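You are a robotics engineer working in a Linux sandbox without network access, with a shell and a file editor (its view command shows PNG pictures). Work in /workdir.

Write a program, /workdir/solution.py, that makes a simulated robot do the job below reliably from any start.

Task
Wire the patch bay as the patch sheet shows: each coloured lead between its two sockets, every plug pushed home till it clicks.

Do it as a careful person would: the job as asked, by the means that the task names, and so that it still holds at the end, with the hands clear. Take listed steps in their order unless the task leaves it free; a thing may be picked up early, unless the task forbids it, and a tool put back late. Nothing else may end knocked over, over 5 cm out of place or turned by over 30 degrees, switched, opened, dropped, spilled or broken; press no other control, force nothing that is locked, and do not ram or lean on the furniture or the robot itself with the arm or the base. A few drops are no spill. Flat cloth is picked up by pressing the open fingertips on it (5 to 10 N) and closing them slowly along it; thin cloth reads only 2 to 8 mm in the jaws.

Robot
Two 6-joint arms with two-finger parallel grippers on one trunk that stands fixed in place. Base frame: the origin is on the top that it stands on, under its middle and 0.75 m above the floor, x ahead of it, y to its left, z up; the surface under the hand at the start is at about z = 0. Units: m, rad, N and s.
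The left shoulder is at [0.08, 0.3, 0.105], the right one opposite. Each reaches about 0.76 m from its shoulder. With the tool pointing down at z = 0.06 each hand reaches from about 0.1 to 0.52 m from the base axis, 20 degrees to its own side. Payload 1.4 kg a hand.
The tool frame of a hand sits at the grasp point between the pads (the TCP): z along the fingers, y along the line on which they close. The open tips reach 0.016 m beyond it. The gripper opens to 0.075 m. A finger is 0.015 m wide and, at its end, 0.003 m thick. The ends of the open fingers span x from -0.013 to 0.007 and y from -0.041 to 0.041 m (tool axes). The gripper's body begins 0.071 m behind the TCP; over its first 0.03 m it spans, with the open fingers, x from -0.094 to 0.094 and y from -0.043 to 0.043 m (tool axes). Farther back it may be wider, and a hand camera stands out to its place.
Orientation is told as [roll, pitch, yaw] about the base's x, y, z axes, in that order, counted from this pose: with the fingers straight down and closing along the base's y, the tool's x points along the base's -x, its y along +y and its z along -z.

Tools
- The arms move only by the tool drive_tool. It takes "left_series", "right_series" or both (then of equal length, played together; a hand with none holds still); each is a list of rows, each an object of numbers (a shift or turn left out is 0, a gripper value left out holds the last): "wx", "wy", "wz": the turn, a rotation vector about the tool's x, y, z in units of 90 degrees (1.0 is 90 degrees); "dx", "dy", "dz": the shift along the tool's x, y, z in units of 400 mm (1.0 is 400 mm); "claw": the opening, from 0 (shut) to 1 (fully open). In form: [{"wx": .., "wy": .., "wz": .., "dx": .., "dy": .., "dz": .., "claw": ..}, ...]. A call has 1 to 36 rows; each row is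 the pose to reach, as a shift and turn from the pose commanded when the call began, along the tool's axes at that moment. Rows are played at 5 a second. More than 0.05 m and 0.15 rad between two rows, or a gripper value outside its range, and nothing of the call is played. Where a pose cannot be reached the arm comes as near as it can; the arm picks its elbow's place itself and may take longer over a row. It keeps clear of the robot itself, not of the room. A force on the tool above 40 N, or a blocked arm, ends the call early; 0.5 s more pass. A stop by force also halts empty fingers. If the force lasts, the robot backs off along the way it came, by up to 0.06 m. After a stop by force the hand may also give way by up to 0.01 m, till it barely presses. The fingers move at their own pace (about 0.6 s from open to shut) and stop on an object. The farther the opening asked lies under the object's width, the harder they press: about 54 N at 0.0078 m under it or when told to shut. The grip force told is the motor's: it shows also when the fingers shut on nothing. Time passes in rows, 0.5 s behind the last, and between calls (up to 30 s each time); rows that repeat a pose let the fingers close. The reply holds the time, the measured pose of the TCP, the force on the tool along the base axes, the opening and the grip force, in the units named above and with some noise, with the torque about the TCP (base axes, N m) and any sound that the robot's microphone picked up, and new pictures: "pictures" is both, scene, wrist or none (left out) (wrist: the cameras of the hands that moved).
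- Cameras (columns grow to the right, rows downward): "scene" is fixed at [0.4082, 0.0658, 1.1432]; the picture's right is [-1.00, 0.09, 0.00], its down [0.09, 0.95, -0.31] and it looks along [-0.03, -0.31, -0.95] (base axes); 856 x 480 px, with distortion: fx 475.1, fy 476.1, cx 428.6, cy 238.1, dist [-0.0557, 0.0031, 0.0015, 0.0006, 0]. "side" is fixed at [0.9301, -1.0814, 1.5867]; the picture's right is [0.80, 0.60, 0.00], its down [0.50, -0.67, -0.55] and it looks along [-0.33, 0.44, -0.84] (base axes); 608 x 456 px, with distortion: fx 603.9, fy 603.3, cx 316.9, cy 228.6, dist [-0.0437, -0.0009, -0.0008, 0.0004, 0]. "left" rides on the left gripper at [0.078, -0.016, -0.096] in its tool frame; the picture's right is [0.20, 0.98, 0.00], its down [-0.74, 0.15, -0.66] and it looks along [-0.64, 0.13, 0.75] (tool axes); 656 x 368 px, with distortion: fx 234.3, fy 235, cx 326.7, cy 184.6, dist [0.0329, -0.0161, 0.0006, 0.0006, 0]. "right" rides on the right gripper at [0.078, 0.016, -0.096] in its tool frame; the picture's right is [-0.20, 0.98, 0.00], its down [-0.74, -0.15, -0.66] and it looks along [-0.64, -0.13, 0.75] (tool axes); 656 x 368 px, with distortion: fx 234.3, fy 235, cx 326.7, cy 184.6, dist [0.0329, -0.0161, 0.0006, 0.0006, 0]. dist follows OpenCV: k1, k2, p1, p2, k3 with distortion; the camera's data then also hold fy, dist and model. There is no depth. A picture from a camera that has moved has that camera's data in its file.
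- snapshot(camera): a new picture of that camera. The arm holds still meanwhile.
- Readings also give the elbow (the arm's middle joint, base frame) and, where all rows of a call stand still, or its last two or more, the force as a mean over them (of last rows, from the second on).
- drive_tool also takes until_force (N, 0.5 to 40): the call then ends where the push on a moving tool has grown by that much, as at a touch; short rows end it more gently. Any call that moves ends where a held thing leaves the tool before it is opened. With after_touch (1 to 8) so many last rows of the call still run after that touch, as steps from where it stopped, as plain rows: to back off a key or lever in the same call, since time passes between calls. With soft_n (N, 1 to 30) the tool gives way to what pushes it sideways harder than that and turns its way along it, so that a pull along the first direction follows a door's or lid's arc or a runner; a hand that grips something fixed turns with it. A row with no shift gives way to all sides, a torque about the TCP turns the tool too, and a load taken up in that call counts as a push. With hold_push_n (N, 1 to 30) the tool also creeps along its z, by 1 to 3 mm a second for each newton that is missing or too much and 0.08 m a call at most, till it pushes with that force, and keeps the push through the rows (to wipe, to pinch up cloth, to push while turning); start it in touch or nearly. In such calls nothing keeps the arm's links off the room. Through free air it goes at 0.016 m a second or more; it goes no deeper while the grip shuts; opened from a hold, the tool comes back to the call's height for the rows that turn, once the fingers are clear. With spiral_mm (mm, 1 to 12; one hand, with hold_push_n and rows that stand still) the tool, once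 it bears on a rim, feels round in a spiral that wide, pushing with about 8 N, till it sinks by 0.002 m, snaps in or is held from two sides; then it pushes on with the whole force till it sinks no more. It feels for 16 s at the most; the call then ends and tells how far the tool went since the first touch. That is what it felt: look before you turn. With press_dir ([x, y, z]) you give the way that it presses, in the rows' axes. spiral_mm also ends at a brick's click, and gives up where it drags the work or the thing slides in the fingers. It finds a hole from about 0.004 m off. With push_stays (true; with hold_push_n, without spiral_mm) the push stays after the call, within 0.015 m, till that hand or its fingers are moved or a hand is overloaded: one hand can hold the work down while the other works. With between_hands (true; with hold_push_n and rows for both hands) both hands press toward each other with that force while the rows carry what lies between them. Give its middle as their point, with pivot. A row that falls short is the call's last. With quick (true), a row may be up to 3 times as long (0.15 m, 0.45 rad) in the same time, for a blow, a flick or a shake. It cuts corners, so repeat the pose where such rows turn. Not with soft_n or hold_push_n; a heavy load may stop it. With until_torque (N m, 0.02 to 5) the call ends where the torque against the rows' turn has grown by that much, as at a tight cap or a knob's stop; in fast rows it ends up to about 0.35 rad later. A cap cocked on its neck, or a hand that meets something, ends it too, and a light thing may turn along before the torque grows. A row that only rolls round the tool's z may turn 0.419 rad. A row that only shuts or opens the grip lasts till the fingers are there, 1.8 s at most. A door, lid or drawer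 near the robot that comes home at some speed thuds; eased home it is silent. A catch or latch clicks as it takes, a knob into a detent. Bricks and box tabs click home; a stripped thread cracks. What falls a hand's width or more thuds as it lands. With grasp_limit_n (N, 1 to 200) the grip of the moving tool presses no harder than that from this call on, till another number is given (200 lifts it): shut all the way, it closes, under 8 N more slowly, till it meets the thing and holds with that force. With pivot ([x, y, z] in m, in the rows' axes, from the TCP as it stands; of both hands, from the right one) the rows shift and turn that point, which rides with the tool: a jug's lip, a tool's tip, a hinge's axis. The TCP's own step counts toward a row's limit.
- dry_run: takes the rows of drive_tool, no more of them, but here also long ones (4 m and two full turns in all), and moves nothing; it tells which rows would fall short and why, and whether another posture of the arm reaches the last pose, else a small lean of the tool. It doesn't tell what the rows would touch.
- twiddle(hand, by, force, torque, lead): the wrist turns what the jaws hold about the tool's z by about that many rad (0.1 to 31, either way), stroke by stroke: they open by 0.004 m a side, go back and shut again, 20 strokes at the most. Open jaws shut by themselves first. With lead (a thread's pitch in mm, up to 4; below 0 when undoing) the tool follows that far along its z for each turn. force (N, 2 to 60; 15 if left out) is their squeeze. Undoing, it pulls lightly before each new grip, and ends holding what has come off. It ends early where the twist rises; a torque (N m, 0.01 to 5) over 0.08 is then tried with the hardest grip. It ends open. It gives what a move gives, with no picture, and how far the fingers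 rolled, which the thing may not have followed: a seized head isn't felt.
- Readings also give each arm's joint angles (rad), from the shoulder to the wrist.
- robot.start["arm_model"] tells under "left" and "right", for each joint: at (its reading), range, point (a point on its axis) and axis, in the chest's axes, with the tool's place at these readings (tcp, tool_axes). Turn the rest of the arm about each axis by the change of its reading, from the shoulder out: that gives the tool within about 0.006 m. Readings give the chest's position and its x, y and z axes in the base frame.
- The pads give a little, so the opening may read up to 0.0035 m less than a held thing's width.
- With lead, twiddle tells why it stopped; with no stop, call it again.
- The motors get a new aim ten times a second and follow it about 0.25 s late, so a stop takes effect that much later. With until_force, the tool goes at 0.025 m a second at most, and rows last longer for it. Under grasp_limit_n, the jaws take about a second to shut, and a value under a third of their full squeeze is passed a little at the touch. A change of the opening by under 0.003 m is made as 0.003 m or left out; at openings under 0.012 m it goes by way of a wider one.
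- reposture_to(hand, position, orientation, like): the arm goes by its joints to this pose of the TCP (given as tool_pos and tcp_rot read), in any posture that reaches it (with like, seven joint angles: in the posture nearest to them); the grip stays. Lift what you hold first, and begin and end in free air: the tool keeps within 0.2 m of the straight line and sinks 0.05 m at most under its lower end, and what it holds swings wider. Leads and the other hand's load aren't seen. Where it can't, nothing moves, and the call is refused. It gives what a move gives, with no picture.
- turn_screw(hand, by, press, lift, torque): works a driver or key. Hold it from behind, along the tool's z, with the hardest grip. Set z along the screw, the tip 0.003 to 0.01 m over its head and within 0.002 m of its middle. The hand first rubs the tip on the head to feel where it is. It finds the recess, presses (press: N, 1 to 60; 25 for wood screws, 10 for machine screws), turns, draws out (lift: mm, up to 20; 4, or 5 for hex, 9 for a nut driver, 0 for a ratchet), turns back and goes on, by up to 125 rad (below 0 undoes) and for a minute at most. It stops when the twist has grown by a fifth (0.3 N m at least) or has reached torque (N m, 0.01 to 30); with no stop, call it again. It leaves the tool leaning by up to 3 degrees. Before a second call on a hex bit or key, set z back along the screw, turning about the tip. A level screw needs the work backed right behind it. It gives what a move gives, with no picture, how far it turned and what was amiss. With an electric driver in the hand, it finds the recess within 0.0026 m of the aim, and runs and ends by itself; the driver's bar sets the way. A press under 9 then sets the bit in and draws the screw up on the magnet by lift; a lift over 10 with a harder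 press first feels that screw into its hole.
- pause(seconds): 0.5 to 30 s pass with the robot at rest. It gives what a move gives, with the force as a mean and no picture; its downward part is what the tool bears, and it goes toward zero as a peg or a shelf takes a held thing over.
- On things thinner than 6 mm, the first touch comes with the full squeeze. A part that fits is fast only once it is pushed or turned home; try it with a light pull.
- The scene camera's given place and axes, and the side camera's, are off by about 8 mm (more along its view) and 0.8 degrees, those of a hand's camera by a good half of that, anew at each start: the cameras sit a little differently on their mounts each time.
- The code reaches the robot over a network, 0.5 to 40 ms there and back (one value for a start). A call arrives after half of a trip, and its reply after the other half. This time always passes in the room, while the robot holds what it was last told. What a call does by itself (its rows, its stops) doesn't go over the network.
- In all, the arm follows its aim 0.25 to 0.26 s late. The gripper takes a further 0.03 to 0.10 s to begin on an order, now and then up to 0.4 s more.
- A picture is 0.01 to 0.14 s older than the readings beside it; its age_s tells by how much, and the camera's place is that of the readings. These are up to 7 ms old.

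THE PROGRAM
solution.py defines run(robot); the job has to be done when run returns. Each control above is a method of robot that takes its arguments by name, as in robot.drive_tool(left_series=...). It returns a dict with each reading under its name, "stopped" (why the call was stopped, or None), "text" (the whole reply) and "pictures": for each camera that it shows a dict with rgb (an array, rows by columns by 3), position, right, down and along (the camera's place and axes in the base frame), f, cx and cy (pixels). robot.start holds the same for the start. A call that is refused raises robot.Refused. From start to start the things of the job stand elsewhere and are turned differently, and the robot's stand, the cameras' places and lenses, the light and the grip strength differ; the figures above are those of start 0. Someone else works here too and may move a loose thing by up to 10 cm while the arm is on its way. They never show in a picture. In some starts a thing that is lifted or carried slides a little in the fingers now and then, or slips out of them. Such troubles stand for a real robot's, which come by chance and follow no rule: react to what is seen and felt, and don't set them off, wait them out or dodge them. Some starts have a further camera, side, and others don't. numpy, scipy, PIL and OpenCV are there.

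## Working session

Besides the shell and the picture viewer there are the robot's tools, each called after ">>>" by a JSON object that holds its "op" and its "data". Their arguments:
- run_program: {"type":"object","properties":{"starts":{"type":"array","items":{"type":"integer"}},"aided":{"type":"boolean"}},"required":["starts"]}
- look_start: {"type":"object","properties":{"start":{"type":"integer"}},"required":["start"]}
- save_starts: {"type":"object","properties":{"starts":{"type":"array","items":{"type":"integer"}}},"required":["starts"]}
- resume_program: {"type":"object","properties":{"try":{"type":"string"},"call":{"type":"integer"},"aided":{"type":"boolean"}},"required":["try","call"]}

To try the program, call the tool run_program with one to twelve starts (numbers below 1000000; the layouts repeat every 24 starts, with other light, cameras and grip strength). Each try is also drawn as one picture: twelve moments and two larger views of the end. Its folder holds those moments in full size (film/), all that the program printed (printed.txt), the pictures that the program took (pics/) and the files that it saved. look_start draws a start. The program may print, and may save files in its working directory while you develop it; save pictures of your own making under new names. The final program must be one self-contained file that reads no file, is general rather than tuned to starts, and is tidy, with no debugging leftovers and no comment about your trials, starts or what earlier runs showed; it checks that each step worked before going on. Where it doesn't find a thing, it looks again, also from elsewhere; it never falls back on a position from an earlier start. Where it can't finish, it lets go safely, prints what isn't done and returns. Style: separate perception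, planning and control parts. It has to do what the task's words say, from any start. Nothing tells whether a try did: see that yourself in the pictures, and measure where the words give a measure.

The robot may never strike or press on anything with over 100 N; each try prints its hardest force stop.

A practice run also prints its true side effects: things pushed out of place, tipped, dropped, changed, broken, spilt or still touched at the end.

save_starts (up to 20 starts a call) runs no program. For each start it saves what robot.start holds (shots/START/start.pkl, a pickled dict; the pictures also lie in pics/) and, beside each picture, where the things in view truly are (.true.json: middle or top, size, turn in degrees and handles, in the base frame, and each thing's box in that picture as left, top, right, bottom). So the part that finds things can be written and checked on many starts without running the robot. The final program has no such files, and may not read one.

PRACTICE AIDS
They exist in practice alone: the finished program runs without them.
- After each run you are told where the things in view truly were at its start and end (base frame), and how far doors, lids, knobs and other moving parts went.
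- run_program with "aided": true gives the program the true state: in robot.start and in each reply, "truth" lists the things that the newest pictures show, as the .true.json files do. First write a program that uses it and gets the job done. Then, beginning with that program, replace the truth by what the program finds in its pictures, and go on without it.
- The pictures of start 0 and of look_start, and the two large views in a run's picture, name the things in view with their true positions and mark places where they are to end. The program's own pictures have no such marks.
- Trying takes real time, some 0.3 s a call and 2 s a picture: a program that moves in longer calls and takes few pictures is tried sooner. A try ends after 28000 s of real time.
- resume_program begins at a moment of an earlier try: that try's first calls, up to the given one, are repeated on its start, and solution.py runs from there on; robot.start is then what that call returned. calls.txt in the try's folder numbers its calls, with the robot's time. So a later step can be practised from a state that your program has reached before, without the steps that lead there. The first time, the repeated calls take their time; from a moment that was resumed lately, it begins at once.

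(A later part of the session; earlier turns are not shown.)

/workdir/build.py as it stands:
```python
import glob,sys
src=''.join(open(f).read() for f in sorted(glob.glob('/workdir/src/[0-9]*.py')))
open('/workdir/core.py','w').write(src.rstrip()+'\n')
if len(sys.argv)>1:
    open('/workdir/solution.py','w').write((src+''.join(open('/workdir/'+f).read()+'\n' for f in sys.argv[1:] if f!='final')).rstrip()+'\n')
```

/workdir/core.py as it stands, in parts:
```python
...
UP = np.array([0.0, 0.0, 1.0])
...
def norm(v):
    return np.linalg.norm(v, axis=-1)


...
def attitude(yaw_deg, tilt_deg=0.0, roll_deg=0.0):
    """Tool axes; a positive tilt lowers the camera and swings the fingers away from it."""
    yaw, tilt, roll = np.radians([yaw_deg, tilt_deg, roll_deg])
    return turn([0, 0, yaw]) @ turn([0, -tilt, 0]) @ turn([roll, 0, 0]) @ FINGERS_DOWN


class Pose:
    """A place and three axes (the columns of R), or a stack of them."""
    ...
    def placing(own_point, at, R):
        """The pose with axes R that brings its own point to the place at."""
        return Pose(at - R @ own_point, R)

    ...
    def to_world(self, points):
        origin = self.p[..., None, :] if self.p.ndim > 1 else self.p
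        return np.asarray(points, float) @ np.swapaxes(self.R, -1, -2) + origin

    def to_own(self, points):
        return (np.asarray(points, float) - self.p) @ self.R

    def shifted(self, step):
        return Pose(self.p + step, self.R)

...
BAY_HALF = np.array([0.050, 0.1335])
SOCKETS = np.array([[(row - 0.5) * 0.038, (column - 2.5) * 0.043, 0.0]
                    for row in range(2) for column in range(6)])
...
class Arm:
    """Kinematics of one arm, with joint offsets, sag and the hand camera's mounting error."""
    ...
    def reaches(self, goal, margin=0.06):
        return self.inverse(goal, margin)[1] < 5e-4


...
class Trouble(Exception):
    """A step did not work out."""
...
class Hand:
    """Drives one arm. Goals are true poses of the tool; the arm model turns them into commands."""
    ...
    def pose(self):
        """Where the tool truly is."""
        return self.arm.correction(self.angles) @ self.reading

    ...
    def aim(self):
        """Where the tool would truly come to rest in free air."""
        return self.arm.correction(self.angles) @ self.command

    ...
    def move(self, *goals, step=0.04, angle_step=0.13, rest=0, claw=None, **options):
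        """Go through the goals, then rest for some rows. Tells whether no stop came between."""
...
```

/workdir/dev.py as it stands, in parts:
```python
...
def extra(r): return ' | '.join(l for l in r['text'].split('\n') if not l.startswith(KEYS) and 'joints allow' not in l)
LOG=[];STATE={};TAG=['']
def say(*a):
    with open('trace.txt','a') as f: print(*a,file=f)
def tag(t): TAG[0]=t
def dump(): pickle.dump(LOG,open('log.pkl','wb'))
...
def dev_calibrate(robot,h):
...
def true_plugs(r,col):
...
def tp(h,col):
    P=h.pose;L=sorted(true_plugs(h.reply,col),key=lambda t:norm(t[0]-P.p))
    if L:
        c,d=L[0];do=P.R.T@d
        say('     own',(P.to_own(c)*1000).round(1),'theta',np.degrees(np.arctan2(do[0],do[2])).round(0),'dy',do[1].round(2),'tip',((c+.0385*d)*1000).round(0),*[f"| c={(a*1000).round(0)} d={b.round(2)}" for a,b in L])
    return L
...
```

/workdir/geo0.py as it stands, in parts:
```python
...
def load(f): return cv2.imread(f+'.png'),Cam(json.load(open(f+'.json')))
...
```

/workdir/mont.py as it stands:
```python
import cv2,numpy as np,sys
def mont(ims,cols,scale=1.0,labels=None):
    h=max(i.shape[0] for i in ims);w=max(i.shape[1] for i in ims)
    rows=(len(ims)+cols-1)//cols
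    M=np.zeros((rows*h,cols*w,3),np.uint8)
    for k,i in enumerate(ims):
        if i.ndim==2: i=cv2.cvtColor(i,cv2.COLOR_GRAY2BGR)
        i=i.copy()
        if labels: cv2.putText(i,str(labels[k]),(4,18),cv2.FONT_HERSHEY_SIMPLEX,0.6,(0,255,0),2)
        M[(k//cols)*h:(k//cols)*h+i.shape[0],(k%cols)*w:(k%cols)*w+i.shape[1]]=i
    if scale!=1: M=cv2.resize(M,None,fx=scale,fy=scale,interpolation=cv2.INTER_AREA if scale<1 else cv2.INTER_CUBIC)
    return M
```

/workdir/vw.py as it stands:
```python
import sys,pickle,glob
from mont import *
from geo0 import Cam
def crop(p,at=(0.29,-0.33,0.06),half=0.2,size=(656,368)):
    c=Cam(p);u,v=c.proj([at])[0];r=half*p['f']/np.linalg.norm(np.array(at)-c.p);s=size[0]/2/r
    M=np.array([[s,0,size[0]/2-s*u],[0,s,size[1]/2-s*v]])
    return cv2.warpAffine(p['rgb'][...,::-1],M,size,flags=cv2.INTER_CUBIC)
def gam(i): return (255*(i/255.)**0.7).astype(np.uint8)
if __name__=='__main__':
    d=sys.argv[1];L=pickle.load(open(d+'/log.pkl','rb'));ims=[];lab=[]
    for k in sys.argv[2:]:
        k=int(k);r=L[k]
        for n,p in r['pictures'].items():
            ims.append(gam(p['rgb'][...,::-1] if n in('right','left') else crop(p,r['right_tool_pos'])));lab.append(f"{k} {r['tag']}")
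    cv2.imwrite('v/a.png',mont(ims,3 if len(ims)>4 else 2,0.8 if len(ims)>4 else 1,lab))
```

```bash
cd /workdir; cat runs/011_start0/trace.txt | cut -c1-200; python3 vw.py runs/011_start0 45 47 53 55 61 63
```

```text
resumed 65.0 65.0
===== 0 37 [ 0.35  -0.403  0.037] [ 0.2981  0.0813 -0.9511]
43 [over] t=66.0 p=[ 281.5 -405.   188.9] [-0.  36.9 -0. ] e=[ 1.4 -0.6  2. ] [-0.   0.1 -0.1] F=[1.2, -0.3, 0.9] w=0.0298 g=0.2 
     own [ 59.1  50.1 124.3] theta 38.0 dy 0.0 tip [ 308. -355.   16.] | c=[ 309. -355.   54.] d=[-0.02  0.   -1.  ] | c=[ 350. -403.   37.] d=[ 0.3   0.08 -0.95]
44 [over] t=67.2 p=[ 283.  -404.7  131.8] [ 0.1 36.9  0.1] e=[-0.7 -0.3  0.8] [0.1 0.1 0.2] F=[0.0, -0.6, 1.1] w=0.0298 g=0.0 
     own [25.9 49.5 78. ] theta 38.0 dy -0.0 tip [ 308. -355.   16.] | c=[ 309. -355.   54.] d=[-0.02  0.   -1.  ] | c=[ 350. -403.   37.] d=[ 0.3   0.08 -0.95]
45 [over] t=68.2 p=[ 307.4 -405.2  101.1] [ 0.4 37.3 -0.1] e=[-0.4 -0.8  2. ] [-0.1 -0.3  0.3] F=[-0.5, -0.8, 0.3] w=0.0298 g=0.1 
     own [26.9 50.2 38.5] theta 37.0 dy 0.0 tip [ 309. -355.   16.] | c=[ 309. -355.   54.] d=[ 0.  0. -1.] | c=[ 353. -405.   37.] d=[-0.25 -0.05 -0.97]
46 [over] t=69.1 p=[ 325.5 -404.6   76. ] [ 0.4 37.4  0. ] e=[-0.3 -0.3  0.8] [ 0.  -0.4  0.4] F=[-1.7, -0.7, 1.8] w=0.0298 g=0.0 
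     own [-1.2  2.4 48.7] theta 45.0 dy -0.03 tip [ 351. -403.   -0.] | c=[ 356. -402.   38.] d=[-0.14 -0.03 -0.99] | c=[ 309. -355.   54.] d=[-0.02  0.   -1.  ]
47 [over] t=70.5 p=[ 339.8 -404.4   59.9] [ 0.4 37.2 -0.1] e=[ 1.9 -0.1  0.8] [-0.1 -0.2  0.4] F=[0.1, -0.2, 0.6] w=0.0298 g=0.0 
     own [-4.2  4.3 29.5] theta 38.0 dy -0.01 tip [ 360. -400.    1.] | c=[ 361. -400.   39.] d=[-0.02 -0.01 -1.  ] | c=[ 309. -355.   54.] d=[-0.02  0.   -1.  ]
48 [grip] t=73.3 p=[ 340.4 -404.2   59.1] [ 0.4 37.4 -0.1] e=[2.5 0.1 0. ] [-0.1 -0.4  0.3] F=[0.2, 0.2, 0.0] w=0.0011 g=10.9 
     own [-4.1  2.2 28.5] theta 40.0 dy -0.03 tip [ 359. -403.    1.] | c=[ 361. -402.   39.] d=[-0.04 -0.03 -1.  ] | c=[ 309. -355.   54.] d=[-0.02  0.   -1.  ]
49 [grip] t=74.4 p=[ 340.5 -404.4   59. ] [ 0.4 37.4 -0.1] e=[ 2.6 -0.1 -0.1] [-0.1 -0.4  0.3] F=[-0.1, 1.0, 0.5] w=0.0281 g=0.0 
50 [back] t=76.6 p=[ 276.4 -406.   181.9] [-0.2 35.6 -0.5] e=[-3.9 -1.6 -5.1] [-0.4  1.4 -0.5] F=[-0.8, 0.8, -2.0] w=0.0281 g=0.0 
     own [ 48.   52.2 122.4] theta 37.0 dy 0.0 tip [ 308. -355.   16.] | c=[ 309. -355.   54.] d=[-0.02 -0.   -1.  ] | c=[ 297. -433.  329.] d=[ 0.05 -0.93  0.37]
===== 0 5 [ 0.309 -0.355  0.054] [-0.0172 -0.0027 -0.9998]
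51 [over] t=77.8 p=[ 297.2 -355.9  237.7] [ 0.4 20.1  0.1] e=[-1.  -1.  -1.5] [ 0.1 -0.1  0.4] F=[-0.7, 0.1, -3.0] w=0.0281 g=0.0 
     own [-76.4  56.1 100.1] theta -50.0 dy -0.39 tip [ 437. -314.  158.] | c=[ 403. -299.  170.] d=[ 0.87 -0.38 -0.31] | c=[ 309. -355.   54.] d=[ 0.  0. -1.]
52 [over] t=79.1 p=[ 298.4 -356.8  169.8] [0.1 5.3 0. ] e=[-0.3 -1.8  0.3] [ 0.  -0.3  0.1] F=[0.5, 0.1, 2.4] w=0.0281 g=0.1 
     own [  0.1   2.7 116.3] theta 5.0 dy -0.0 tip [ 309. -354.   16.] | c=[ 309. -354.   54.] d=[ 0.  0. -1.] | c=[ 447. -438.   11.] d=[ 0.51 -0.05 -0.86]
53 [over] t=80.3 p=[ 301.8 -355.   130.3] [0.1 5.2 0.1] e=[-0.4 -0.1  0.7] [ 0.1 -0.1  0.2] F=[1.7, -0.9, 2.0] w=0.0281 g=0.0 
     own [-0.3  0.9 76.6] theta 5.0 dy -0.0 tip [ 309. -354.   16.] | c=[ 309. -354.   54.] d=[ 0.  0. -1.] | c=[ 448. -436.   11.] d=[ 0.44 -0.11 -0.89]
54 [over] t=81.2 p=[ 304.2 -355.3  101.3] [0.1 5.3 0.1] e=[-0.6 -0.3  1.5] [ 0.1 -0.3  0.2] F=[0.1, 0.5, 1.7] w=0.0281 g=0.0 
     own [-0.5  1.2 47.5] theta 5.0 dy -0.0 tip [ 309. -354.   16.] | c=[ 309. -354.   54.] d=[ 0.  0. -1.] | c=[ 450. -433.   11.] d=[ 0.33 -0.2  -0.92]
55 [over] t=82.6 p=[ 307.6 -355.4   82.9] [0.1 5.7 0. ] e=[ 1.1 -0.5  3. ] [ 0.  -0.7  0.2] F=[-0.1, 0.1, 0.6] w=0.0281 g=0.1 
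     own [ 1.4  1.4 28.9] theta 6.0 dy -0.0 tip [ 309. -354.   16.] | c=[ 309. -354.   54.] d=[ 0.  0. -1.] | c=[ 450. -434.   10.] d=[ 0.28 -0.14 -0.95]
56 [grip] t=85.0 p=[ 307.4 -355.1   81.2] [0.3 5.5 0. ] e=[ 0.9 -0.2  1.3] [ 0.  -0.5  0.3] F=[-0.7, -0.3, 0.5] w=0.0135 g=15.7 
     own [ 1.   0.1 27.2] theta 6.0 dy -0.0 tip [ 309. -355.   16.] | c=[ 309. -355.   54.] d=[ 0. -0. -1.] | c=[ 450. -434.   10.] d=[ 0.24 -0.19 -0.95]
57 [grip] t=86.1 p=[ 307.4 -355.2   81.2] [0.3 5.5 0. ] e=[ 0.9 -0.3  1.3] [ 0.  -0.5  0.3] F=[0.2, -1.0, 0.3] w=0.0283 g=0.1 
58 [back] t=88.5 p=[ 299.6 -355.3  234. ] [-0.3 19.4 -0. ] e=[ 1.3 -0.4 -5.2] [ 0.   0.6 -0.3] F=[-1.0, 0.6, -2.3] w=0.0283 g=0.1 
     own [ 50.8   0.4 172.9] theta 19.0 dy 0.0 tip [ 309. -355.   16.] | c=[ 309. -355.   54.] d=[ 0. -0. -1.] | c=[ 448. -410.   11.] d=[ 0.45  0.05 -0.89]
===== -20 55 [ 0.448 -0.41   0.011] [ 0.4509  0.053  -0.891 ]
59 [over] t=90.2 p=[ 358.  -381.2  120.5] [-19.5  54.7  -0.3] e=[-0.4 -0.1 -0.9] [-0.1  0.3  0.2] F=[1.9, -0.9, 1.6] w=0.0283 g=0.0 
     own [86.   8.3 -6.5] theta 55.0 dy 0.0 tip [ 309. -355.   16.] | c=[ 309. -355.   54.] d=[ 0. -0. -1.] | c=[ 448. -410.   11.] d=[ 0.45  0.05 -0.89]
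60 [over] t=91.4 p=[ 363.6 -381.2   83. ] [-19.5  55.2  -0.2] e=[0.6 1.5 1.7] [-0.2 -0.1  0.4] F=[-0.1, -0.4, 1.1] w=0.0283 g=0.0 
     own [ 58.2   6.4 -32.9] theta 55.0 dy 0.0 tip [ 309. -355.   16.] | c=[ 309. -355.   54.] d=[ 0. -0. -1.] | c=[ 449. -410.   11.] d=[ 0.42  0.08 -0.91]
61 [over] t=92.6 p=[ 392.  -388.9   68.6] [-19.9  55.2   0.9] e=[-1.7  5.  10.2] [ 0.4 -0.4  0.9] F=[-9.2, 2.9, 14.2] w=0.0283 g=0.2 
     own [10.8 -4.8 85.4] theta 51.0 dy 0.44 tip [ 459. -399.  -23.] | c=[ 451. -414.   11.] d=[ 0.21  0.4  -0.89] | c=[ 310. -355.   54.] d=[ 0.  0. -1.]
62 [over] t=93.7 p=[ 396.1 -384.8   57.1] [-19.4  50.2   2.3] e=[ 2.1  9.3 -1.3] [2.9 4.1 2.5] F=[0.4, -0.5, 2.9] w=0.0283 g=0.0 stops so far: 1, the hardest at 48 N | STOP 2 (right hand): the force o
     own [ 61.6   2.9 -68.9] theta 50.0 dy -0.03 tip [ 309. -354.   16.] | c=[ 309. -354.   54.] d=[ 0.  0. -1.] | c=[ 474. -425.  -88.] d=[ 0.22 -0.19 -0.96]
63 [over] t=95.3 p=[ 400.6 -382.1   44.4] [-18.7  44.4   3.8] e=[-0.9 14.7 -9.3] [5.8 9.4 4.1] F=[0.7, -0.4, 1.7] w=0.0283 g=0.3 stops so far: 2, the hardest at 50 N | STOP 6 (right hand): the force o
     own [ 61.7   2.1 -73.8] theta 44.0 dy -0.05 tip [ 309. -354.   16.] | c=[ 309. -354.   54.] d=[ 0.  0. -1.] | c=[ 466. -418.  -88.] d=[ 0.12 -0.12 -0.98]
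64 [grip] t=98.0 p=[ 403.9 -384.2   45.7] [-19.1  46.    3.7] e=[ 2.5 12.6 -7.9] [5.2 7.9 3.8] F=[-1.7, 0.5, 1.6] w=0.0036 g=15.2 stops so far: 2, the hardest at 50 N
     own [ 63.    1.6 -77.2] theta 46.0 dy -0.06 tip [ 309. -356.   16.] | c=[ 309. -355.   54.] d=[ 0.   -0.02 -1.  ] | c=[ 461. -406.  -91.] d=[ 0.07  0.   -1.  ]
65 [grip] t=99.2 p=[ 403.9 -384.1   45.7] [-19.   46.    3.7] e=[ 2.5 12.7 -7.9] [5.2 7.9 3.9] F=[0.0, 0.7, 1.2] w=0.0287 g=0.0 stops so far: 2, the hardest at 50 N
66 [back] t=101.0 p=[ 366.9 -376.4  111.6] [-18.9  45.    3.1] e=[  8.2   4.8 -10.2] [5.2 8.8 3.4] F=[-1.5, 0.9, -1.0] w=0.0287 g=0.0 stops so far: 2, the hardest at 50 N
     own [84.4  1.6 -2.9] theta 46.0 dy -0.04 tip [ 308. -355.   16.] | c=[ 309. -355.   54.] d=[-0.02  0.   -1.  ] | c=[ 459. -410.  -83.] d=[ 0.05 -0.09 -0.99]
```

View /workdir/v/a.png

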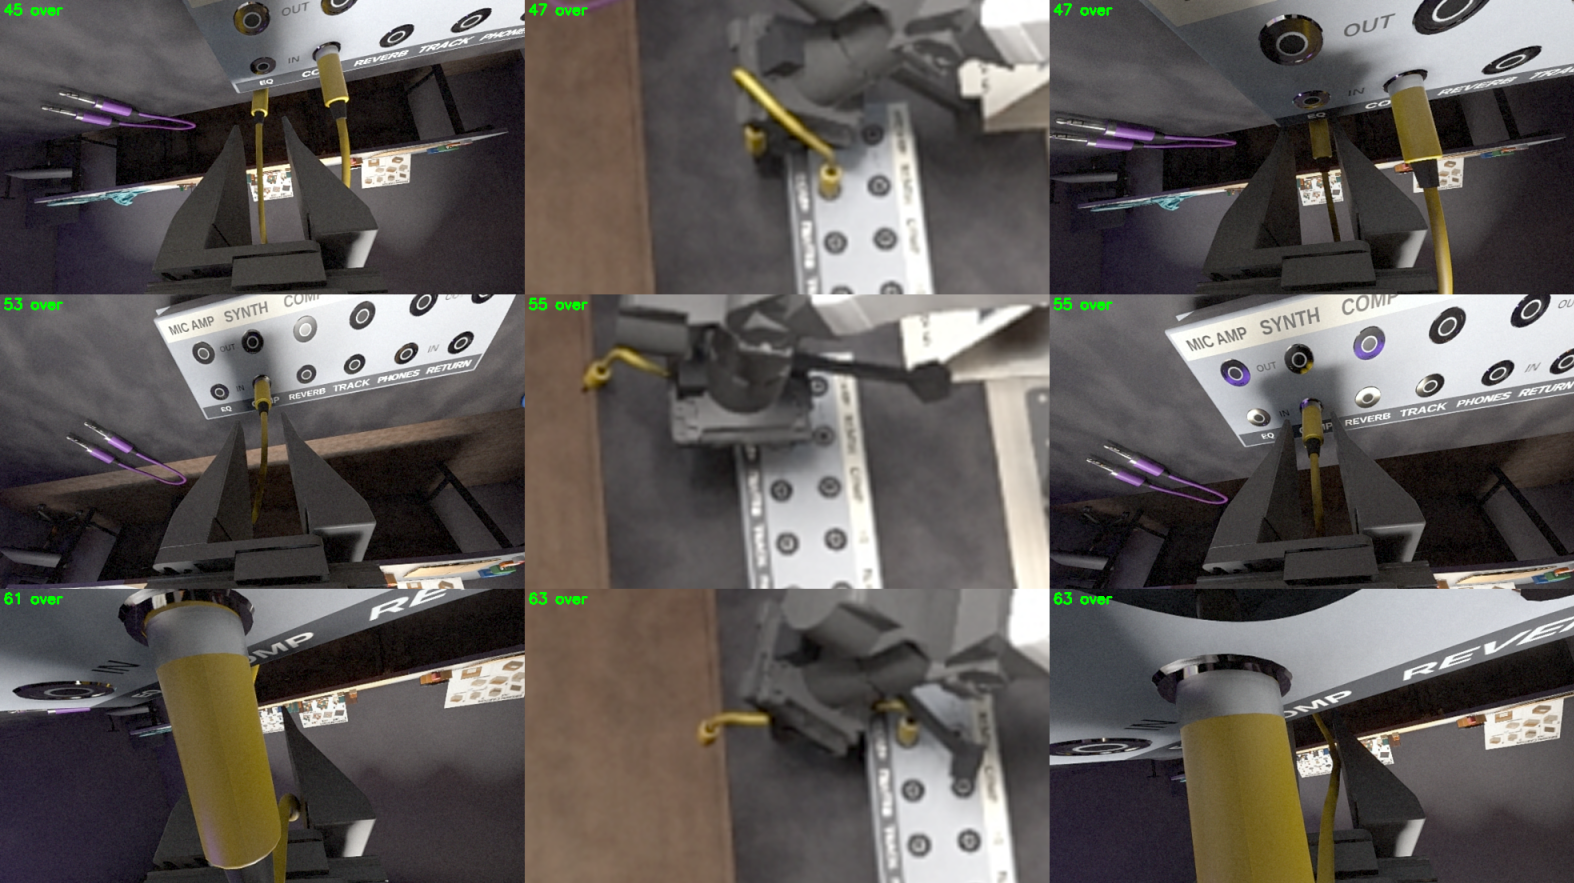

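```bash
cd /workdir; cat > t2.py <<'EOF'
from core import *
import pickle
np.set_printoptions(precision=4,suppress=True,linewidth=160)
st=pickle.load(open('shots/0/start.pkl','rb'));arm=Arm(st,'right')
tilts=np.arange(-40,70,2)
for x,y in ((0.31,-0.40),(0.31,-0.29),(0.31,-0.18),(0.37,-0.29),(0.42,-0.29),(0.27,-0.29),(0.27,-0.18)):
    print('xy',x,y)
    for z in (0.06,0.09,0.12,0.15,0.2,0.26,0.33):
        s=''
        for yaw in (-60,-30,0,30,60):
            G=Pose(np.tile([x,y,z],(len(tilts),1)),[attitude(yaw,t) for t in tilts]);ok=arm.reaches(G,0.03)
            s+=f'  {yaw}:[{tilts[ok].min() if ok.any() else "-":>3},{tilts[ok].max() if ok.any() else "-":>3}]'
        print('  z',z,s)
EOF
python3 t2.py
```

```text
xy 0.31 -0.4
  z 0.06   -60:[-30, 68]  -30:[-24, 68]  0:[-26, 68]  30:[-36, 68]  60:[-40, 56]
  z 0.09   -60:[-22, 68]  -30:[-18, 68]  0:[-20, 68]  30:[-28, 68]  60:[-40, 56]
  z 0.12   -60:[-14, 68]  -30:[-12, 68]  0:[-12, 68]  30:[-18, 68]  60:[-40, 54]
  z 0.15   -60:[ -6, 68]  -30:[ -4, 68]  0:[ -4, 68]  30:[ -8, 68]  60:[-24, 44]
  z 0.2   -60:[ 10, 68]  -30:[  8, 68]  0:[  8, 68]  30:[ 12, 68]  60:[  -,  -]
  z 0.26   -60:[ 28, 68]  -30:[ 22, 68]  0:[ 24, 68]  30:[ 38, 68]  60:[  -,  -]
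  z 0.33   -60:[ 48, 68]  -30:[ 38, 68]  0:[ 40, 68]  30:[  -,  -]  60:[  -,  -]
xy 0.31 -0.29
  z 0.06   -60:[-40, 68]  -30:[-32, 68]  0:[-26, 66]  30:[-30, 68]  60:[-40, 68]
  z 0.09   -60:[-36, 68]  -30:[-24, 68]  0:[-20, 68]  30:[-22, 68]  60:[-34, 68]
  z 0.12   -60:[-24, 68]  -30:[-14, 68]  0:[-12, 68]  30:[-14, 68]  60:[-22, 68]
  z 0.15   -60:[-12, 68]  -30:[ -6, 68]  0:[ -4, 68]  30:[ -6, 68]  60:[-10, 68]
  z 0.2   -60:[ 18, 62]  -30:[ 10, 68]  0:[  8, 68]  30:[  8, 68]  60:[ 14, 68]
  z 0.26   -60:[  -,  -]  -30:[ 26, 68]  0:[ 22, 68]  30:[ 26, 68]  60:[  -,  -]
  z 0.33   -60:[  -,  -]  -30:[ 46, 68]  0:[ 38, 68]  30:[ 44, 68]  60:[  -,  -]
xy 0.31 -0.18
  z 0.06   -60:[-40, 52]  -30:[-36, 68]  0:[-26, 68]  30:[-24, 68]  60:[-28, 68]
  z 0.09   -60:[-40, 52]  -30:[-28, 68]  0:[-18, 68]  30:[-18, 68]  60:[-20, 68]
  z 0.12   -60:[-40, 50]  -30:[-18, 68]  0:[-12, 68]  30:[-10, 68]  60:[-12, 68]
  z 0.15   -60:[-28, 38]  -30:[ -8, 68]  0:[ -4, 68]  30:[ -4, 68]  60:[ -4, 68]
  z 0.2   -60:[  -,  -]  -30:[ 14, 68]  0:[  8, 68]  30:[  8, 68]  60:[ 10, 68]
  z 0.26   -60:[  -,  -]  -30:[ 44, 68]  0:[ 24, 68]  30:[ 22, 68]  60:[ 26, 68]
  z 0.33   -60:[  -,  -]  -30:[  -,  -]  0:[ 40, 68]  30:[ 36, 68]  60:[ 46, 68]
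xy 0.37 -0.29
  z 0.06   -60:[-36, 68]  -30:[-22, 68]  0:[-18, 68]  30:[-22, 68]  60:[-34, 68]
  z 0.09   -60:[-28, 68]  -30:[-16, 68]  0:[-14, 68]  30:[-16, 68]  60:[-26, 68]
  z 0.12   -60:[-18, 68]  -30:[-10, 68]  0:[ -8, 68]  30:[ -8, 68]  60:[-16, 68]
  z 0.15   -60:[ -6, 68]  -30:[ -2, 68]  0:[ -2, 68]  30:[ -2, 68]  60:[ -6, 68]
  z 0.2   -60:[ 18, 68]  -30:[ 10, 68]  0:[ 10, 68]  30:[ 10, 68]  60:[ 16, 68]
  z 0.26   -60:[  -,  -]  -30:[ 26, 68]  0:[ 22, 68]  30:[ 24, 68]  60:[ 46, 68]
  z 0.33   -60:[  -,  -]  -30:[ 42, 68]  0:[ 36, 68]  30:[ 42, 68]  60:[  -,  -]
xy 0.42 -0.29
  z 0.06   -60:[-26, 68]  -30:[-14, 68]  0:[-12, 68]  30:[-14, 68]  60:[-24, 68]
  z 0.09   -60:[-18, 68]  -30:[-10, 68]  0:[ -8, 68]  30:[ -8, 68]  60:[-16, 68]
  z 0.12   -60:[-10, 68]  -30:[ -4, 68]  0:[ -2, 68]  30:[ -2, 68]  60:[ -8, 68]
  z 0.15   -60:[  2, 68]  -30:[  4, 68]  0:[  4, 68]  30:[  4, 68]  60:[  2, 68]
  z 0.2   -60:[ 22, 68]  -30:[ 14, 68]  0:[ 12, 68]  30:[ 14, 68]  60:[ 20, 68]
  z 0.26   -60:[ 52, 68]  -30:[ 28, 68]  0:[ 24, 68]  30:[ 26, 68]  60:[ 46, 68]
  z 0.33   -60:[  -,  -]  -30:[ 44, 68]  0:[ 38, 68]  30:[ 42, 68]  60:[ 68, 68]
xy 0.27 -0.29
  z 0.06   -60:[-40, 66]  -30:[-36, 68]  0:[-32, 66]  30:[-36, 68]  60:[-40, 68]
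  z 0.09   -60:[-40, 66]  -30:[-28, 68]  0:[-24, 68]  30:[-26, 68]  60:[-38, 68]
  z 0.12   -60:[-28, 66]  -30:[-18, 68]  0:[-16, 68]  30:[-16, 68]  60:[-24, 68]
  z 0.15   -60:[-12, 60]  -30:[ -8, 68]  0:[ -6, 68]  30:[ -6, 68]  60:[-10, 68]
  z 0.2   -60:[ 26, 36]  -30:[ 10, 68]  0:[  8, 68]  30:[ 10, 68]  60:[ 18, 54]
  z 0.26   -60:[  -,  -]  -30:[ 30, 68]  0:[ 24, 68]  30:[ 28, 68]  60:[  -,  -]
  z 0.33   -60:[  -,  -]  -30:[ 54, 68]  0:[ 40, 68]  30:[ 48, 68]  60:[  -,  -]
xy 0.27 -0.18
  z 0.06   -60:[-40, 44]  -30:[-40, 68]  0:[-32, 68]  30:[-28, 66]  60:[-32, 68]
  z 0.09   -60:[-40, 44]  -30:[-36, 68]  0:[-24, 68]  30:[-20, 68]  60:[-24, 68]
  z 0.12   -60:[-40, 42]  -30:[-24, 68]  0:[-16, 68]  30:[-14, 68]  60:[-16, 68]
  z 0.15   -60:[-34, 28]  -30:[-10, 68]  0:[ -6, 68]  30:[ -6, 68]  60:[ -6, 68]
  z 0.2   -60:[  -,  -]  -30:[ 16, 64]  0:[  8, 68]  30:[  8, 68]  60:[  8, 68]
  z 0.26   -60:[  -,  -]  -30:[  -,  -]  0:[ 26, 68]  30:[ 22, 68]  60:[ 26, 68]
  z 0.33   -60:[  -,  -]  -30:[  -,  -]  0:[ 46, 68]  30:[ 38, 68]  60:[ 46, 68]
```

```bash
cd /workdir; cat > e10.py <<'EOF'
PADP=np.array([-0.002,0,0.011])
def held(h,col):
    c,d=tp(h,col)[0];P=h.pose;do=P.R.T@d;th=np.arctan2(do[0],do[2]);return P.to_own(c),th
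def dirof(th): return np.array([np.sin(th),0,np.cos(th)])
def insert(h,col,s,yaw):
    c,th=held(h,col);tip=c+0.0385*dirof(th);R=attitude(yaw,np.degrees(th))
    tag('hover');h.move(Pose.placing(tip,s+[0,0,0.007],R),step=0.02,rest=1,pictures='wrist');c,d=tp(h,col)[0]
    t=c+0.0385*(h.pose.R@dirof(th));e=s-t;e[2]=0
    tag('peck');h.move(h.aim.shifted(e),h.aim.shifted(e+[0,0,-0.005-(t[2]-s[2])]),step=0.004,rest=1,pictures='wrist');c,d=tp(h,col)[0]
    if c[2]>0.0815:
        tag('spiral');h.move(rest=4,hold_push_n=6,spiral_mm=5,press_dir=(h.command.R.T@-UP).tolist(),pictures='wrist');c,d=tp(h,col)[0];say(extra(h.reply))
        h.command=h.reading
    for k in range(5):
        tag('push');h.move(h.aim.shifted([0,0,-0.016 if k<2 else -0.008]),step=0.005,rest=1,pictures='wrist');tp(h,col)
        if 'snap' in h.reply['text']: break
    tag('relax');h.move(h.pose.shifted([0,0,-0.002]))
    h.move(claw=0.3,rest=1,pictures='wrist')
def lead(h,bay,col,o,i,side,yaw1,T0):
    c,d=max(true_plugs(T0,col),key=lambda t:-side*t[0][1])
    g=c-0.012*d;yaw=np.degrees(np.arctan2(-d[1],-d[0]));R=attitude(yaw,-10)
    tag(col+' over');h.move(Pose([0.33,h.pose.p[1],0.24],attitude(0,22)),Pose([max(g[0],0.3),g[1],0.23],attitude(0,22)),Pose.placing(PADP,g+[0,0,0.07],R),claw=0.45,pictures='wrist')
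    h.move(Pose.placing(PADP,g+[0,0,0.012],R),rest=1,pictures='wrist')
    tag('down');h.move(Pose.placing(PADP,g+[0,0,-0.012],R),step=0.003,until_force=4)
    tag('grip');h.move(h.aim.shifted([0,0,0.001]),claw=0,rest=5,grasp_limit_n=20,pictures='wrist');held(h,col)
    wall=bay.to_world([BAY_HALF[0],0.008,-0.018]);R=attitude(0,35)
    tag('carry');h.move(Pose([g[0]+0.02,g[1],0.09],attitude(yaw/2,0)),Pose([0.38,g[1],0.2],attitude(0,20)),Pose([0.39,wall[1],0.2],attitude(0,20)),step=0.03,pictures='wrist');c,th=held(h,col)
    tip=c+0.0385*dirof(th);L=norm(tip-PADP)
    tag('wall');h.move(Pose.placing(tip,wall+[0.012,0,0.05],R),Pose.placing(tip,wall+[0.006,0,0],R),step=0.03,pictures='wrist');held(h,col)
    h.move(claw=0,grasp_limit_n=1,rest=2)
    e0=np.pi/2-th+np.radians(35);way=[]
    for k in np.linspace(0,1,5):
        e=e0+(np.radians(90)-e0)*k;way.append(Pose.placing(PADP,wall+[0.0032-0.006*min(1,3*k),0,0]+L*np.array([np.cos(e),0,np.sin(e)]),attitude(0,35-13*k)))
    tag('arc');h.move(*way,step=0.007,rest=1,pictures='wrist');held(h,col)
    tag('back');h.move(h.pose.shifted([0.004,0,0]),claw=0,grasp_limit_n=200,rest=2,pictures='wrist');c,th=held(h,col)
    tip=c+0.0385*dirof(th);R=attitude(yaw1,np.degrees(th));s=bay.to_world(SOCKETS[o]);f=attitude(yaw1)@[-1,0,0]
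    tag('carry');h.move(Pose([0.37,wall[1],0.2],attitude(0,20)),Pose.placing(tip,s+0.10*f+[0,0,0.09],R),Pose.placing(tip,s+[0,0,0.085],R),step=0.025,rest=2,pictures='wrist')
    insert(h,col,s,yaw1)
    tag('leave');A=h.aim;h.move(A@Pose([0,0,-0.06]),Pose((A@Pose([0,0,-0.06])).p+[0,0,0.11],attitude(yaw1,25)),step=0.025,pictures='both');tp(h,col)
    y2=min(true_plugs(h.reply,col),key=lambda t:-norm(t[0]-s-[0,0,0.009]))[0][1]
    tag('look');h.move(Pose([0.39,y2,0.235],attitude(0,22)))
    h.move(Pose([0.39,y2+0.04,0.14],attitude(-35,0)),pictures='wrist')
    h.move(Pose([0.39,y2-0.04,0.14],attitude(35,0)),pictures='wrist')
    c,d=max(true_plugs(h.reply,col),key=lambda t:norm(t[0]-s-[0,0,0.009]));say('second',c,d)
    lean=np.degrees(np.arctan2(d[0],-d[2]));R=attitude(0,lean-8);G=Pose.placing(PADP+[0,0,-0.003],c-0.012*d,R)
    tag('near');h.move(G.shifted([0.05,0,0.02]),claw=0.45,pictures='wrist');tp(h,col)
    h.move(G.shifted([0.02,0,0.003]),step=0.015,pictures='wrist');tp(h,col)
    h.move(G,step=0.01,rest=1,pictures='both');tp(h,col)
    tag('grip');h.move(claw=0,rest=3,grasp_limit_n=200,pictures='wrist');c,th=held(h,col)
    if abs(h.width-0.0128)>0.002: raise Trouble('grip')
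    tip=c+0.0385*dirof(th);R=attitude(0,np.degrees(th));s=bay.to_world(SOCKETS[6+i]);t=h.pose.to_world(tip)
    way=[[t[0],t[1],0.058]]+([[0.355,t[1],0.058],[0.355,s[1],0.058]] if abs(t[1]-s[1])>0.04 else [])+[s+[0,0,0.012]]
    tag('carry');h.move(*[Pose.placing(tip,np.array(w),R) for w in way],step=0.02,pictures='wrist')
    insert(h,col,s,0)
    tag('leave');A=h.aim;h.move(A.shifted([0.03,0,0.01]),Pose(A.p+[0.07,0,0.05],attitude(0,0)),Pose(A.p+[0.08,0,0.16],attitude(0,22)),step=0.025,pictures='both');tp(h,col)
JOBS=[('yellow',0,1,1,0),('blue',2,0,1,0),('white',5,4,-1,0),('purple',4,5,-1,-25),('orange',3,3,-1,0)]
def main(robot):
    h=Hand(robot,'right');dev_calibrate(robot,h);bay=Pose([0.290,-0.2905,0.045])
    l=Hand(robot,'left');l.move(Pose([0.33,0.36,0.15],attitude(0,0)))
    for j in JOBS[:3]:
        lead(h,bay,*j,robot.start);dump();robot.snapshot(camera='side');LOG.append(dict(LOG[-1]))
EOF
python3 build.py dev.py e10.py
```

```text
(no output)
```

>>> {"op": "run_program", "data": {"starts": [0], "aided": true}}

```text
start 0: the program crashed; ended at 61 s after 32 calls; force stops 0; side effects: pb yellow lead is still touched; picture: runs/012_start0/film.png
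truly, at the start (base frame, m): purple patch lead middle [0.471, -0.582, 0.0]; purple jack plug middle [0.386, -0.638, 0.007], turned 109.0 degrees; purple jack plug middle [0.37, -0.593, 0.007], turned 109.0 degrees; yellow patch lead middle [0.346, -0.536, 0.004]; yellow jack plug middle [0.245, -0.524, 0.007], turned 69.0 degrees; yellow jack plug middle [0.262, -0.479, 0.007], turned 70.0 degrees; white patch lead middle [0.282, -0.039, 0.004]; white jack plug middle [0.205, -0.106, 0.007], turned 118.0 degrees; white jack plug middle [0.183, -0.064, 0.007], turned 118.0 degrees; blue patch lead middle [0.397, 0.014, 0.004]; blue jack plug middle [0.295, 0.008, 0.007], turned 80.0 degrees; blue jack plug middle [0.304, 0.055, 0.007], turned 79.0 degrees; orange patch lead middle [0.285, 0.09, 0.004]; orange jack plug middle [0.183, 0.075, 0.007], turned 83.0 degrees; orange jack plug middle [0.189, 0.122, 0.007], turned 83.0 degrees; patch sheet middle [0.11, -0.58, 0.107], turned 89.0 degrees
truly, at the end (base frame, m): purple patch lead middle [0.471, -0.582, 0.0]; purple jack plug middle [0.386, -0.638, 0.007], turned 109.0 degrees; purple jack plug middle [0.37, -0.593, 0.007], turned 109.0 degrees; yellow patch lead middle [0.315, -0.359, 0.107]; yellow jack plug middle [0.271, -0.397, 0.054], turned 80.0 degrees; yellow jack plug middle [0.366, -0.41, 0.021], turned 76.0 degrees; white patch lead middle [0.282, -0.039, 0.004]; white jack plug middle [0.205, -0.106, 0.007], turned 118.0 degrees; white jack plug middle [0.183, -0.064, 0.007], turned 118.0 degrees; blue patch lead middle [0.397, 0.014, 0.004]; blue jack plug middle [0.295, 0.008, 0.007], turned 80.0 degrees; blue jack plug middle [0.304, 0.055, 0.007], turned 79.0 degrees; orange patch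 lead middle [0.285, 0.09, 0.004]; orange jack plug middle [0.183, 0.075, 0.007], turned 83.0 degrees; orange jack plug middle [0.189, 0.122, 0.007], turned 83.0 degrees; burnt valve middle [0.2, 0.48, 0.044], turned 90.0 degrees
Traceback (most recent call last):
  File "solution.py", line 503, in run
    try: main(robot)
         ~~~~^^^^^^^
  File "solution.py", line 591, in main
    lead(h,bay,*j,robot.start);dump();robot.snapshot(camera='side');LOG.append(dict(LOG[-1]))
    ~~~~^^^^^^^^^^^^^^^^^^^^^^
  File "solution.py", line 580, in lead
    if abs(h.width-0.0128)>0.002: raise Trouble('grip')
                                  ^^^^^^^^^^^^^^^^^^^^^
<run_path>.Trouble: grip
```

```bash
cd /workdir; cat runs/012_start0/trace.txt | sed -e 's/ e=\[[^F]*F=/ F=/' -e 's/  */ /g' | cut -c1-190 | tail -n +12
```

```text
7 [cal] t=14.2 p=[332.9 360. 150.1] [-0.1 -0. 0.1] F=[2.4, 0.4, 0.2] w=0.075 g=0.0 
8 [yellow over] t=18.7 p=[ 255.6 -527.2 90.6] [-20.1 -9.9 0.1] F=[-2.1, 1.8, -0.8] w=0.0333 g=0.0 
9 [yellow over] t=19.9 p=[ 254.5 -528. 34. ] [-20.1 -9.7 0.1] F=[0.9, -0.5, -0.3] w=0.0333 g=0.1 
10 [down] t=21.8 p=[ 255.5 -528.9 22.1] [-20.3 -9.9 0.1] F=[0.5, -0.2, 0.3] w=0.0333 g=0.2 STOP 7 (right hand): 
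11 [grip] t=23.5 p=[ 255.2 -529.1 22.2] [-20.5 -10.1 -0.1] F=[1.0, -1.3, 0.6] w=0.0131 g=14.3 
 own [ 9.2 3.1 17.1] theta 80.0 dy -0.0 tip [ 209. -509. 7.] | c=[ 245. -522. 7.] d=[-0.94 0.35 -0. ] | c=[ 262. -479. 7.] d=[-0.94 0.35 -0. ]
12 [carry] t=27.7 p=[ 389.5 -282.4 198.2] [ 0.1 19.3 0.3] F=[-3.0, -0.1, -3.0] w=0.0131 g=15.9 
 own [ 9.3 1.4 12.8] theta 80.0 dy 0.0 tip [ 351. -281. 164.] | c=[ 385. -281. 183.] d=[-0.87 0. -0.48] | c=[ 492. -212. 12.] d=[-0.13 0.24 -0.96]
13 [wall] t=29.3 p=[ 372.2 -284.9 68.7] [-0.1 34.6 0.1] F=[-0.3, 0.9, 1.2] w=0.0131 g=16.3 
 own [ 9.3 0.8 11.4] theta 80.0 dy -0.0 tip [ 344. -284. 27.] | c=[ 371. -284. 54.] d=[-0.71 0. -0.71] | c=[ 455. -264. -112.] d=[ 0. 0.21 -0.98]
14 [wall] t=30.4 p=[ 372. -284.2 67.4] [ 0.1 34.6 0.1] F=[-1.5, -0.6, -0.8] w=0.0135 g=5.7 
15 [arc] t=33.0 p=[ 342.6 -283.2 88.6] [-0. 25. -0.1] F=[1.3, 0.5, -1.0] w=0.0137 g=3.5 
 own [ 6.2 1.2 16.5] theta 25.0 dy 0.0 tip [ 344. -282. 32.] | c=[ 344. -282. 71.] d=[ 0. 0. -1.] | c=[ 456. -251. -69.] d=[ 0.06 0.03 -1. ]
16 [back] t=34.1 p=[ 344.3 -282.9 87.4] [ 0.1 25. -0.1] F=[0.2, 0.7, -0.5] w=0.0127 g=53.9 
 own [ 6.7 0.9 16.1] theta 25.0 dy 0.0 tip [ 345. -282. 32.] | c=[ 345. -282. 70.] d=[ 0. 0. -1.] | c=[ 458. -226. -63.] d=[ 0.08 0.19 -0.98]
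17 [carry] t=38.1 p=[ 269.4 -400.2 185.4] [-0.2 24.6 -0. ] F=[0.8, 0.0, 0.4] w=0.0127 g=54.1 
 own [ 6.7 0.3 18.3] theta 26.0 dy 0.0 tip [ 270. -400. 128.] | c=[ 271. -400. 166.] d=[-0.02 0. -1. ] | c=[ 347. -380. 38.] d=[-0.03 0.1 -0.99]
18 [hover] t=39.6 p=[ 268.5 -398.6 108.7] [-0.1 25. -0.2] F=[0.9, -0.2, 0.3] w=0.0127 g=54.0 
 own [ 7. 0.7 18.5] theta 25.0 dy 0.0 tip [ 270. -398. 50.] | c=[ 270. -398. 89.] d=[ 0. 0. -1.] | c=[ 347. -372. 37.] d=[-0.19 0.2 -0.96]
19 [peck] t=41.2 p=[ 270.9 -398.5 99.1] [ 0. 25.3 -0.2] F=[0.4, -0.3, -0.3] w=0.0127 g=54.2 
 own [ 7.1 0.5 17.7] theta 25.0 dy 0.0 tip [ 272. -398. 42.] | c=[ 272. -398. 80.] d=[ 0. 0. -1.] | c=[ 347. -372. 37.] d=[-0.19 0.2 -0.96]
20 [push] t=42.7 p=[ 270.3 -398.9 86.4] [-0.1 25.3 -0.2] F=[-0.6, -0.7, 3.2] w=0.0127 g=53.9 
 own [ 7.6 1. 17.8] theta 26.0 dy 0.0 tip [ 270. -398. 29.] | c=[ 271. -398. 67.] d=[-0.02 0. -1. ] | c=[ 347. -370. 37.] d=[-0.23 0.23 -0.95]
21 [push] t=44.3 p=[ 269.3 -398.9 82.1] [ 0.1 26.1 -0.7] F=[-3.6, 1.1, 14.1] w=0.0127 g=54.0 
 own [ 6.5 2.1 16.9] theta 26.0 dy 0.01 tip [ 271. -397. 26.] | c=[ 271. -397. 64.] d=[ 0. 0. -1.] | c=[ 347. -369. 37.] d=[-0.24 0.24 -0.94]
22 [push] t=45.5 p=[ 269.8 -399. 72.1] [-0.2 25.9 -0.5] F=[-3.8, 1.4, 13.9] w=0.0127 g=54.2 heard: snap
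 own [ 6.9 2.1 16.8] theta 26.0 dy 0.01 tip [ 271. -397. 16.] | c=[ 271. -397. 54.] d=[ 0. 0. -1.] | c=[ 347. -366. 36.] d=[-0.31 0.29 -0.91]
23 [relax] t=46.2 p=[ 269.2 -399.6 72.4] [-0.4 25.9 -0.6] F=[1.0, -0.8, 1.7] w=0.0127 g=54.0 
24 [relax] t=47.4 p=[ 268.5 -399.2 71.5] [-0.4 25.8 -0.5] F=[1.1, -0.3, 0.9] w=0.0226 g=0.0 
25 [leave] t=49.5 p=[ 244.6 -397.5 232.3] [-0.2 25.1 -0.1] F=[-1.3, 0.8, -2.4] w=0.0226 g=0.0 
 own [ 51.6 0.8 172.8] theta 25.0 dy 0.0 tip [ 271. -397. 16.] | c=[ 271. -397. 54.] d=[ 0. 0. -1.] | c=[ 349. -369. 35.] d=[ 0.19 -0.38 -0.91]
26 [look] t=50.9 p=[ 392.8 -366.2 230.6] [ 0.4 22.1 0.1] F=[-2.6, -0.6, -3.1] w=0.0226 g=0.1 
27 [look] t=52.6 p=[ 389.9 -329.5 142. ] [-34.8 0.4 0.2] F=[-0.8, -0.7, 0.1] w=0.0226 g=0.1 
28 [look] t=55.2 p=[ 390.8 -407.2 137.4] [34.8 -0.4 0.2] F=[1.0, 0.0, 0.5] w=0.0226 g=0.0 
second [ 0.349 -0.369 0.035] [ 0.189 -0.378 -0.9063]
29 [near] t=56.9 p=[ 393.1 -364.9 71.7] [0.1 3.5 0.1] F=[4.4, -1.6, -0.6] w=0.0336 g=0.1 
 own [ 35.9 -14.1 43.6] theta -34.0 dy -0.56 tip [ 379. -401. 1.] | c=[ 360. -379. 26.] d=[ 0.51 -0.56 -0.66] | c=[ 271. -397. 54.] d=[ 0. 0. -1.]
30 [near] t=58.0 p=[ 364.2 -362.9 55.5] [-0.2 3.5 0. ] F=[3.1, 0.7, -0.1] w=0.0336 g=0.1 
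 own [ 12.1 -69.2 33.8] theta -25.0 dy -0.81 tip [ 364. -463. 1.] | c=[ 354. -432. 21.] d=[ 0.27 -0.81 -0.52] | c=[ 271. -397. 54.] d=[ 0. 0. -1.]
31 [near] t=59.4 p=[ 350.3 -363.7 53.4] [ 0.1 4.7 -0.2] F=[0.1, 0.0, 0.5] w=0.0336 g=0.0 
 own [-14. -61.2 33.9] theta -40.0 dy -0.66 tip [ 387. -450. 1.] | c=[ 367. -425. 21.] d=[ 0.53 -0.66 -0.53] | c=[ 271. -397. 54.] d=[ 0. 0. -1.]
32 [grip] t=61.0 p=[ 349.9 -363.6 53.2] [ 0.1 4.7 -0.2] F=[1.1, -0.3, 0.5] w=0.0 g=41.4 
 own [-13.4 -46.3 33.6] theta -39.0 dy -0.68 tip [ 385. -436. 1.] | c=[ 366. -410. 21.] d=[ 0.5 -0.68 -0.53] | c=[ 271. -397. 54.] d=[ 0. 0. -1.]
```

```bash
cd /workdir; python3 vw.py runs/012_start0 17 25 27 28 29 31;  python3 -c "
import pickle
L=pickle.load(open('runs/012_start0/log.pkl','rb'))
for k in (12,13,16,17,18,24,25,27,28,29,30,31):
  for t in L[k]['truth']:
    if t['name']=='yellow patch lead': print(k,t['corners'],t['top_z'])
"
```

```text
12 [[0.418, -0.281, 0.202], [0.418, -0.281, 0.202], [0.529, -0.265, 0.151], [0.497, -0.221, 0.048]] 0.208
13 [[0.398, -0.284, 0.081], [0.501, -0.283, 0.049], [0.502, -0.275, 0.022], [0.398, -0.284, 0.081]] 0.093
16 [[0.345, -0.282, 0.107], [0.345, -0.282, 0.107], [0.451, -0.259, 0.077], [0.455, -0.233, -0.026]] 0.133
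17 [[0.272, -0.4, 0.204], [0.272, -0.4, 0.204], [0.369, -0.375, 0.19], [0.368, -0.373, 0.179]] 0.231
18 [[0.27, -0.398, 0.127], [0.27, -0.398, 0.127], [0.36, -0.353, 0.178], [0.358, -0.349, 0.155]] 0.197
24 [[0.271, -0.397, 0.091], [0.272, -0.398, 0.103], [0.346, -0.333, 0.148], [0.345, -0.331, 0.136]] 0.177
25 [[0.271, -0.397, 0.091], [0.272, -0.398, 0.109], [0.342, -0.355, 0.069], [0.335, -0.336, 0.15]] 0.185
27 [[0.271, -0.397, 0.091], [0.272, -0.398, 0.109], [0.342, -0.355, 0.069], [0.335, -0.336, 0.15]] 0.185
28 [[0.271, -0.397, 0.091], [0.272, -0.398, 0.109], [0.342, -0.355, 0.069], [0.335, -0.336, 0.15]] 0.185
29 [[0.271, -0.397, 0.091], [0.271, -0.397, 0.091], [0.341, -0.358, 0.051], [0.317, -0.317, 0.137]] 0.166
30 [[0.271, -0.398, 0.091], [0.271, -0.398, 0.091], [0.344, -0.402, 0.041], [0.341, -0.332, 0.123]] 0.149
31 [[0.328, -0.329, 0.114], [0.271, -0.398, 0.091], [0.347, -0.4, 0.041], [0.329, -0.329, 0.119]] 0.148
```

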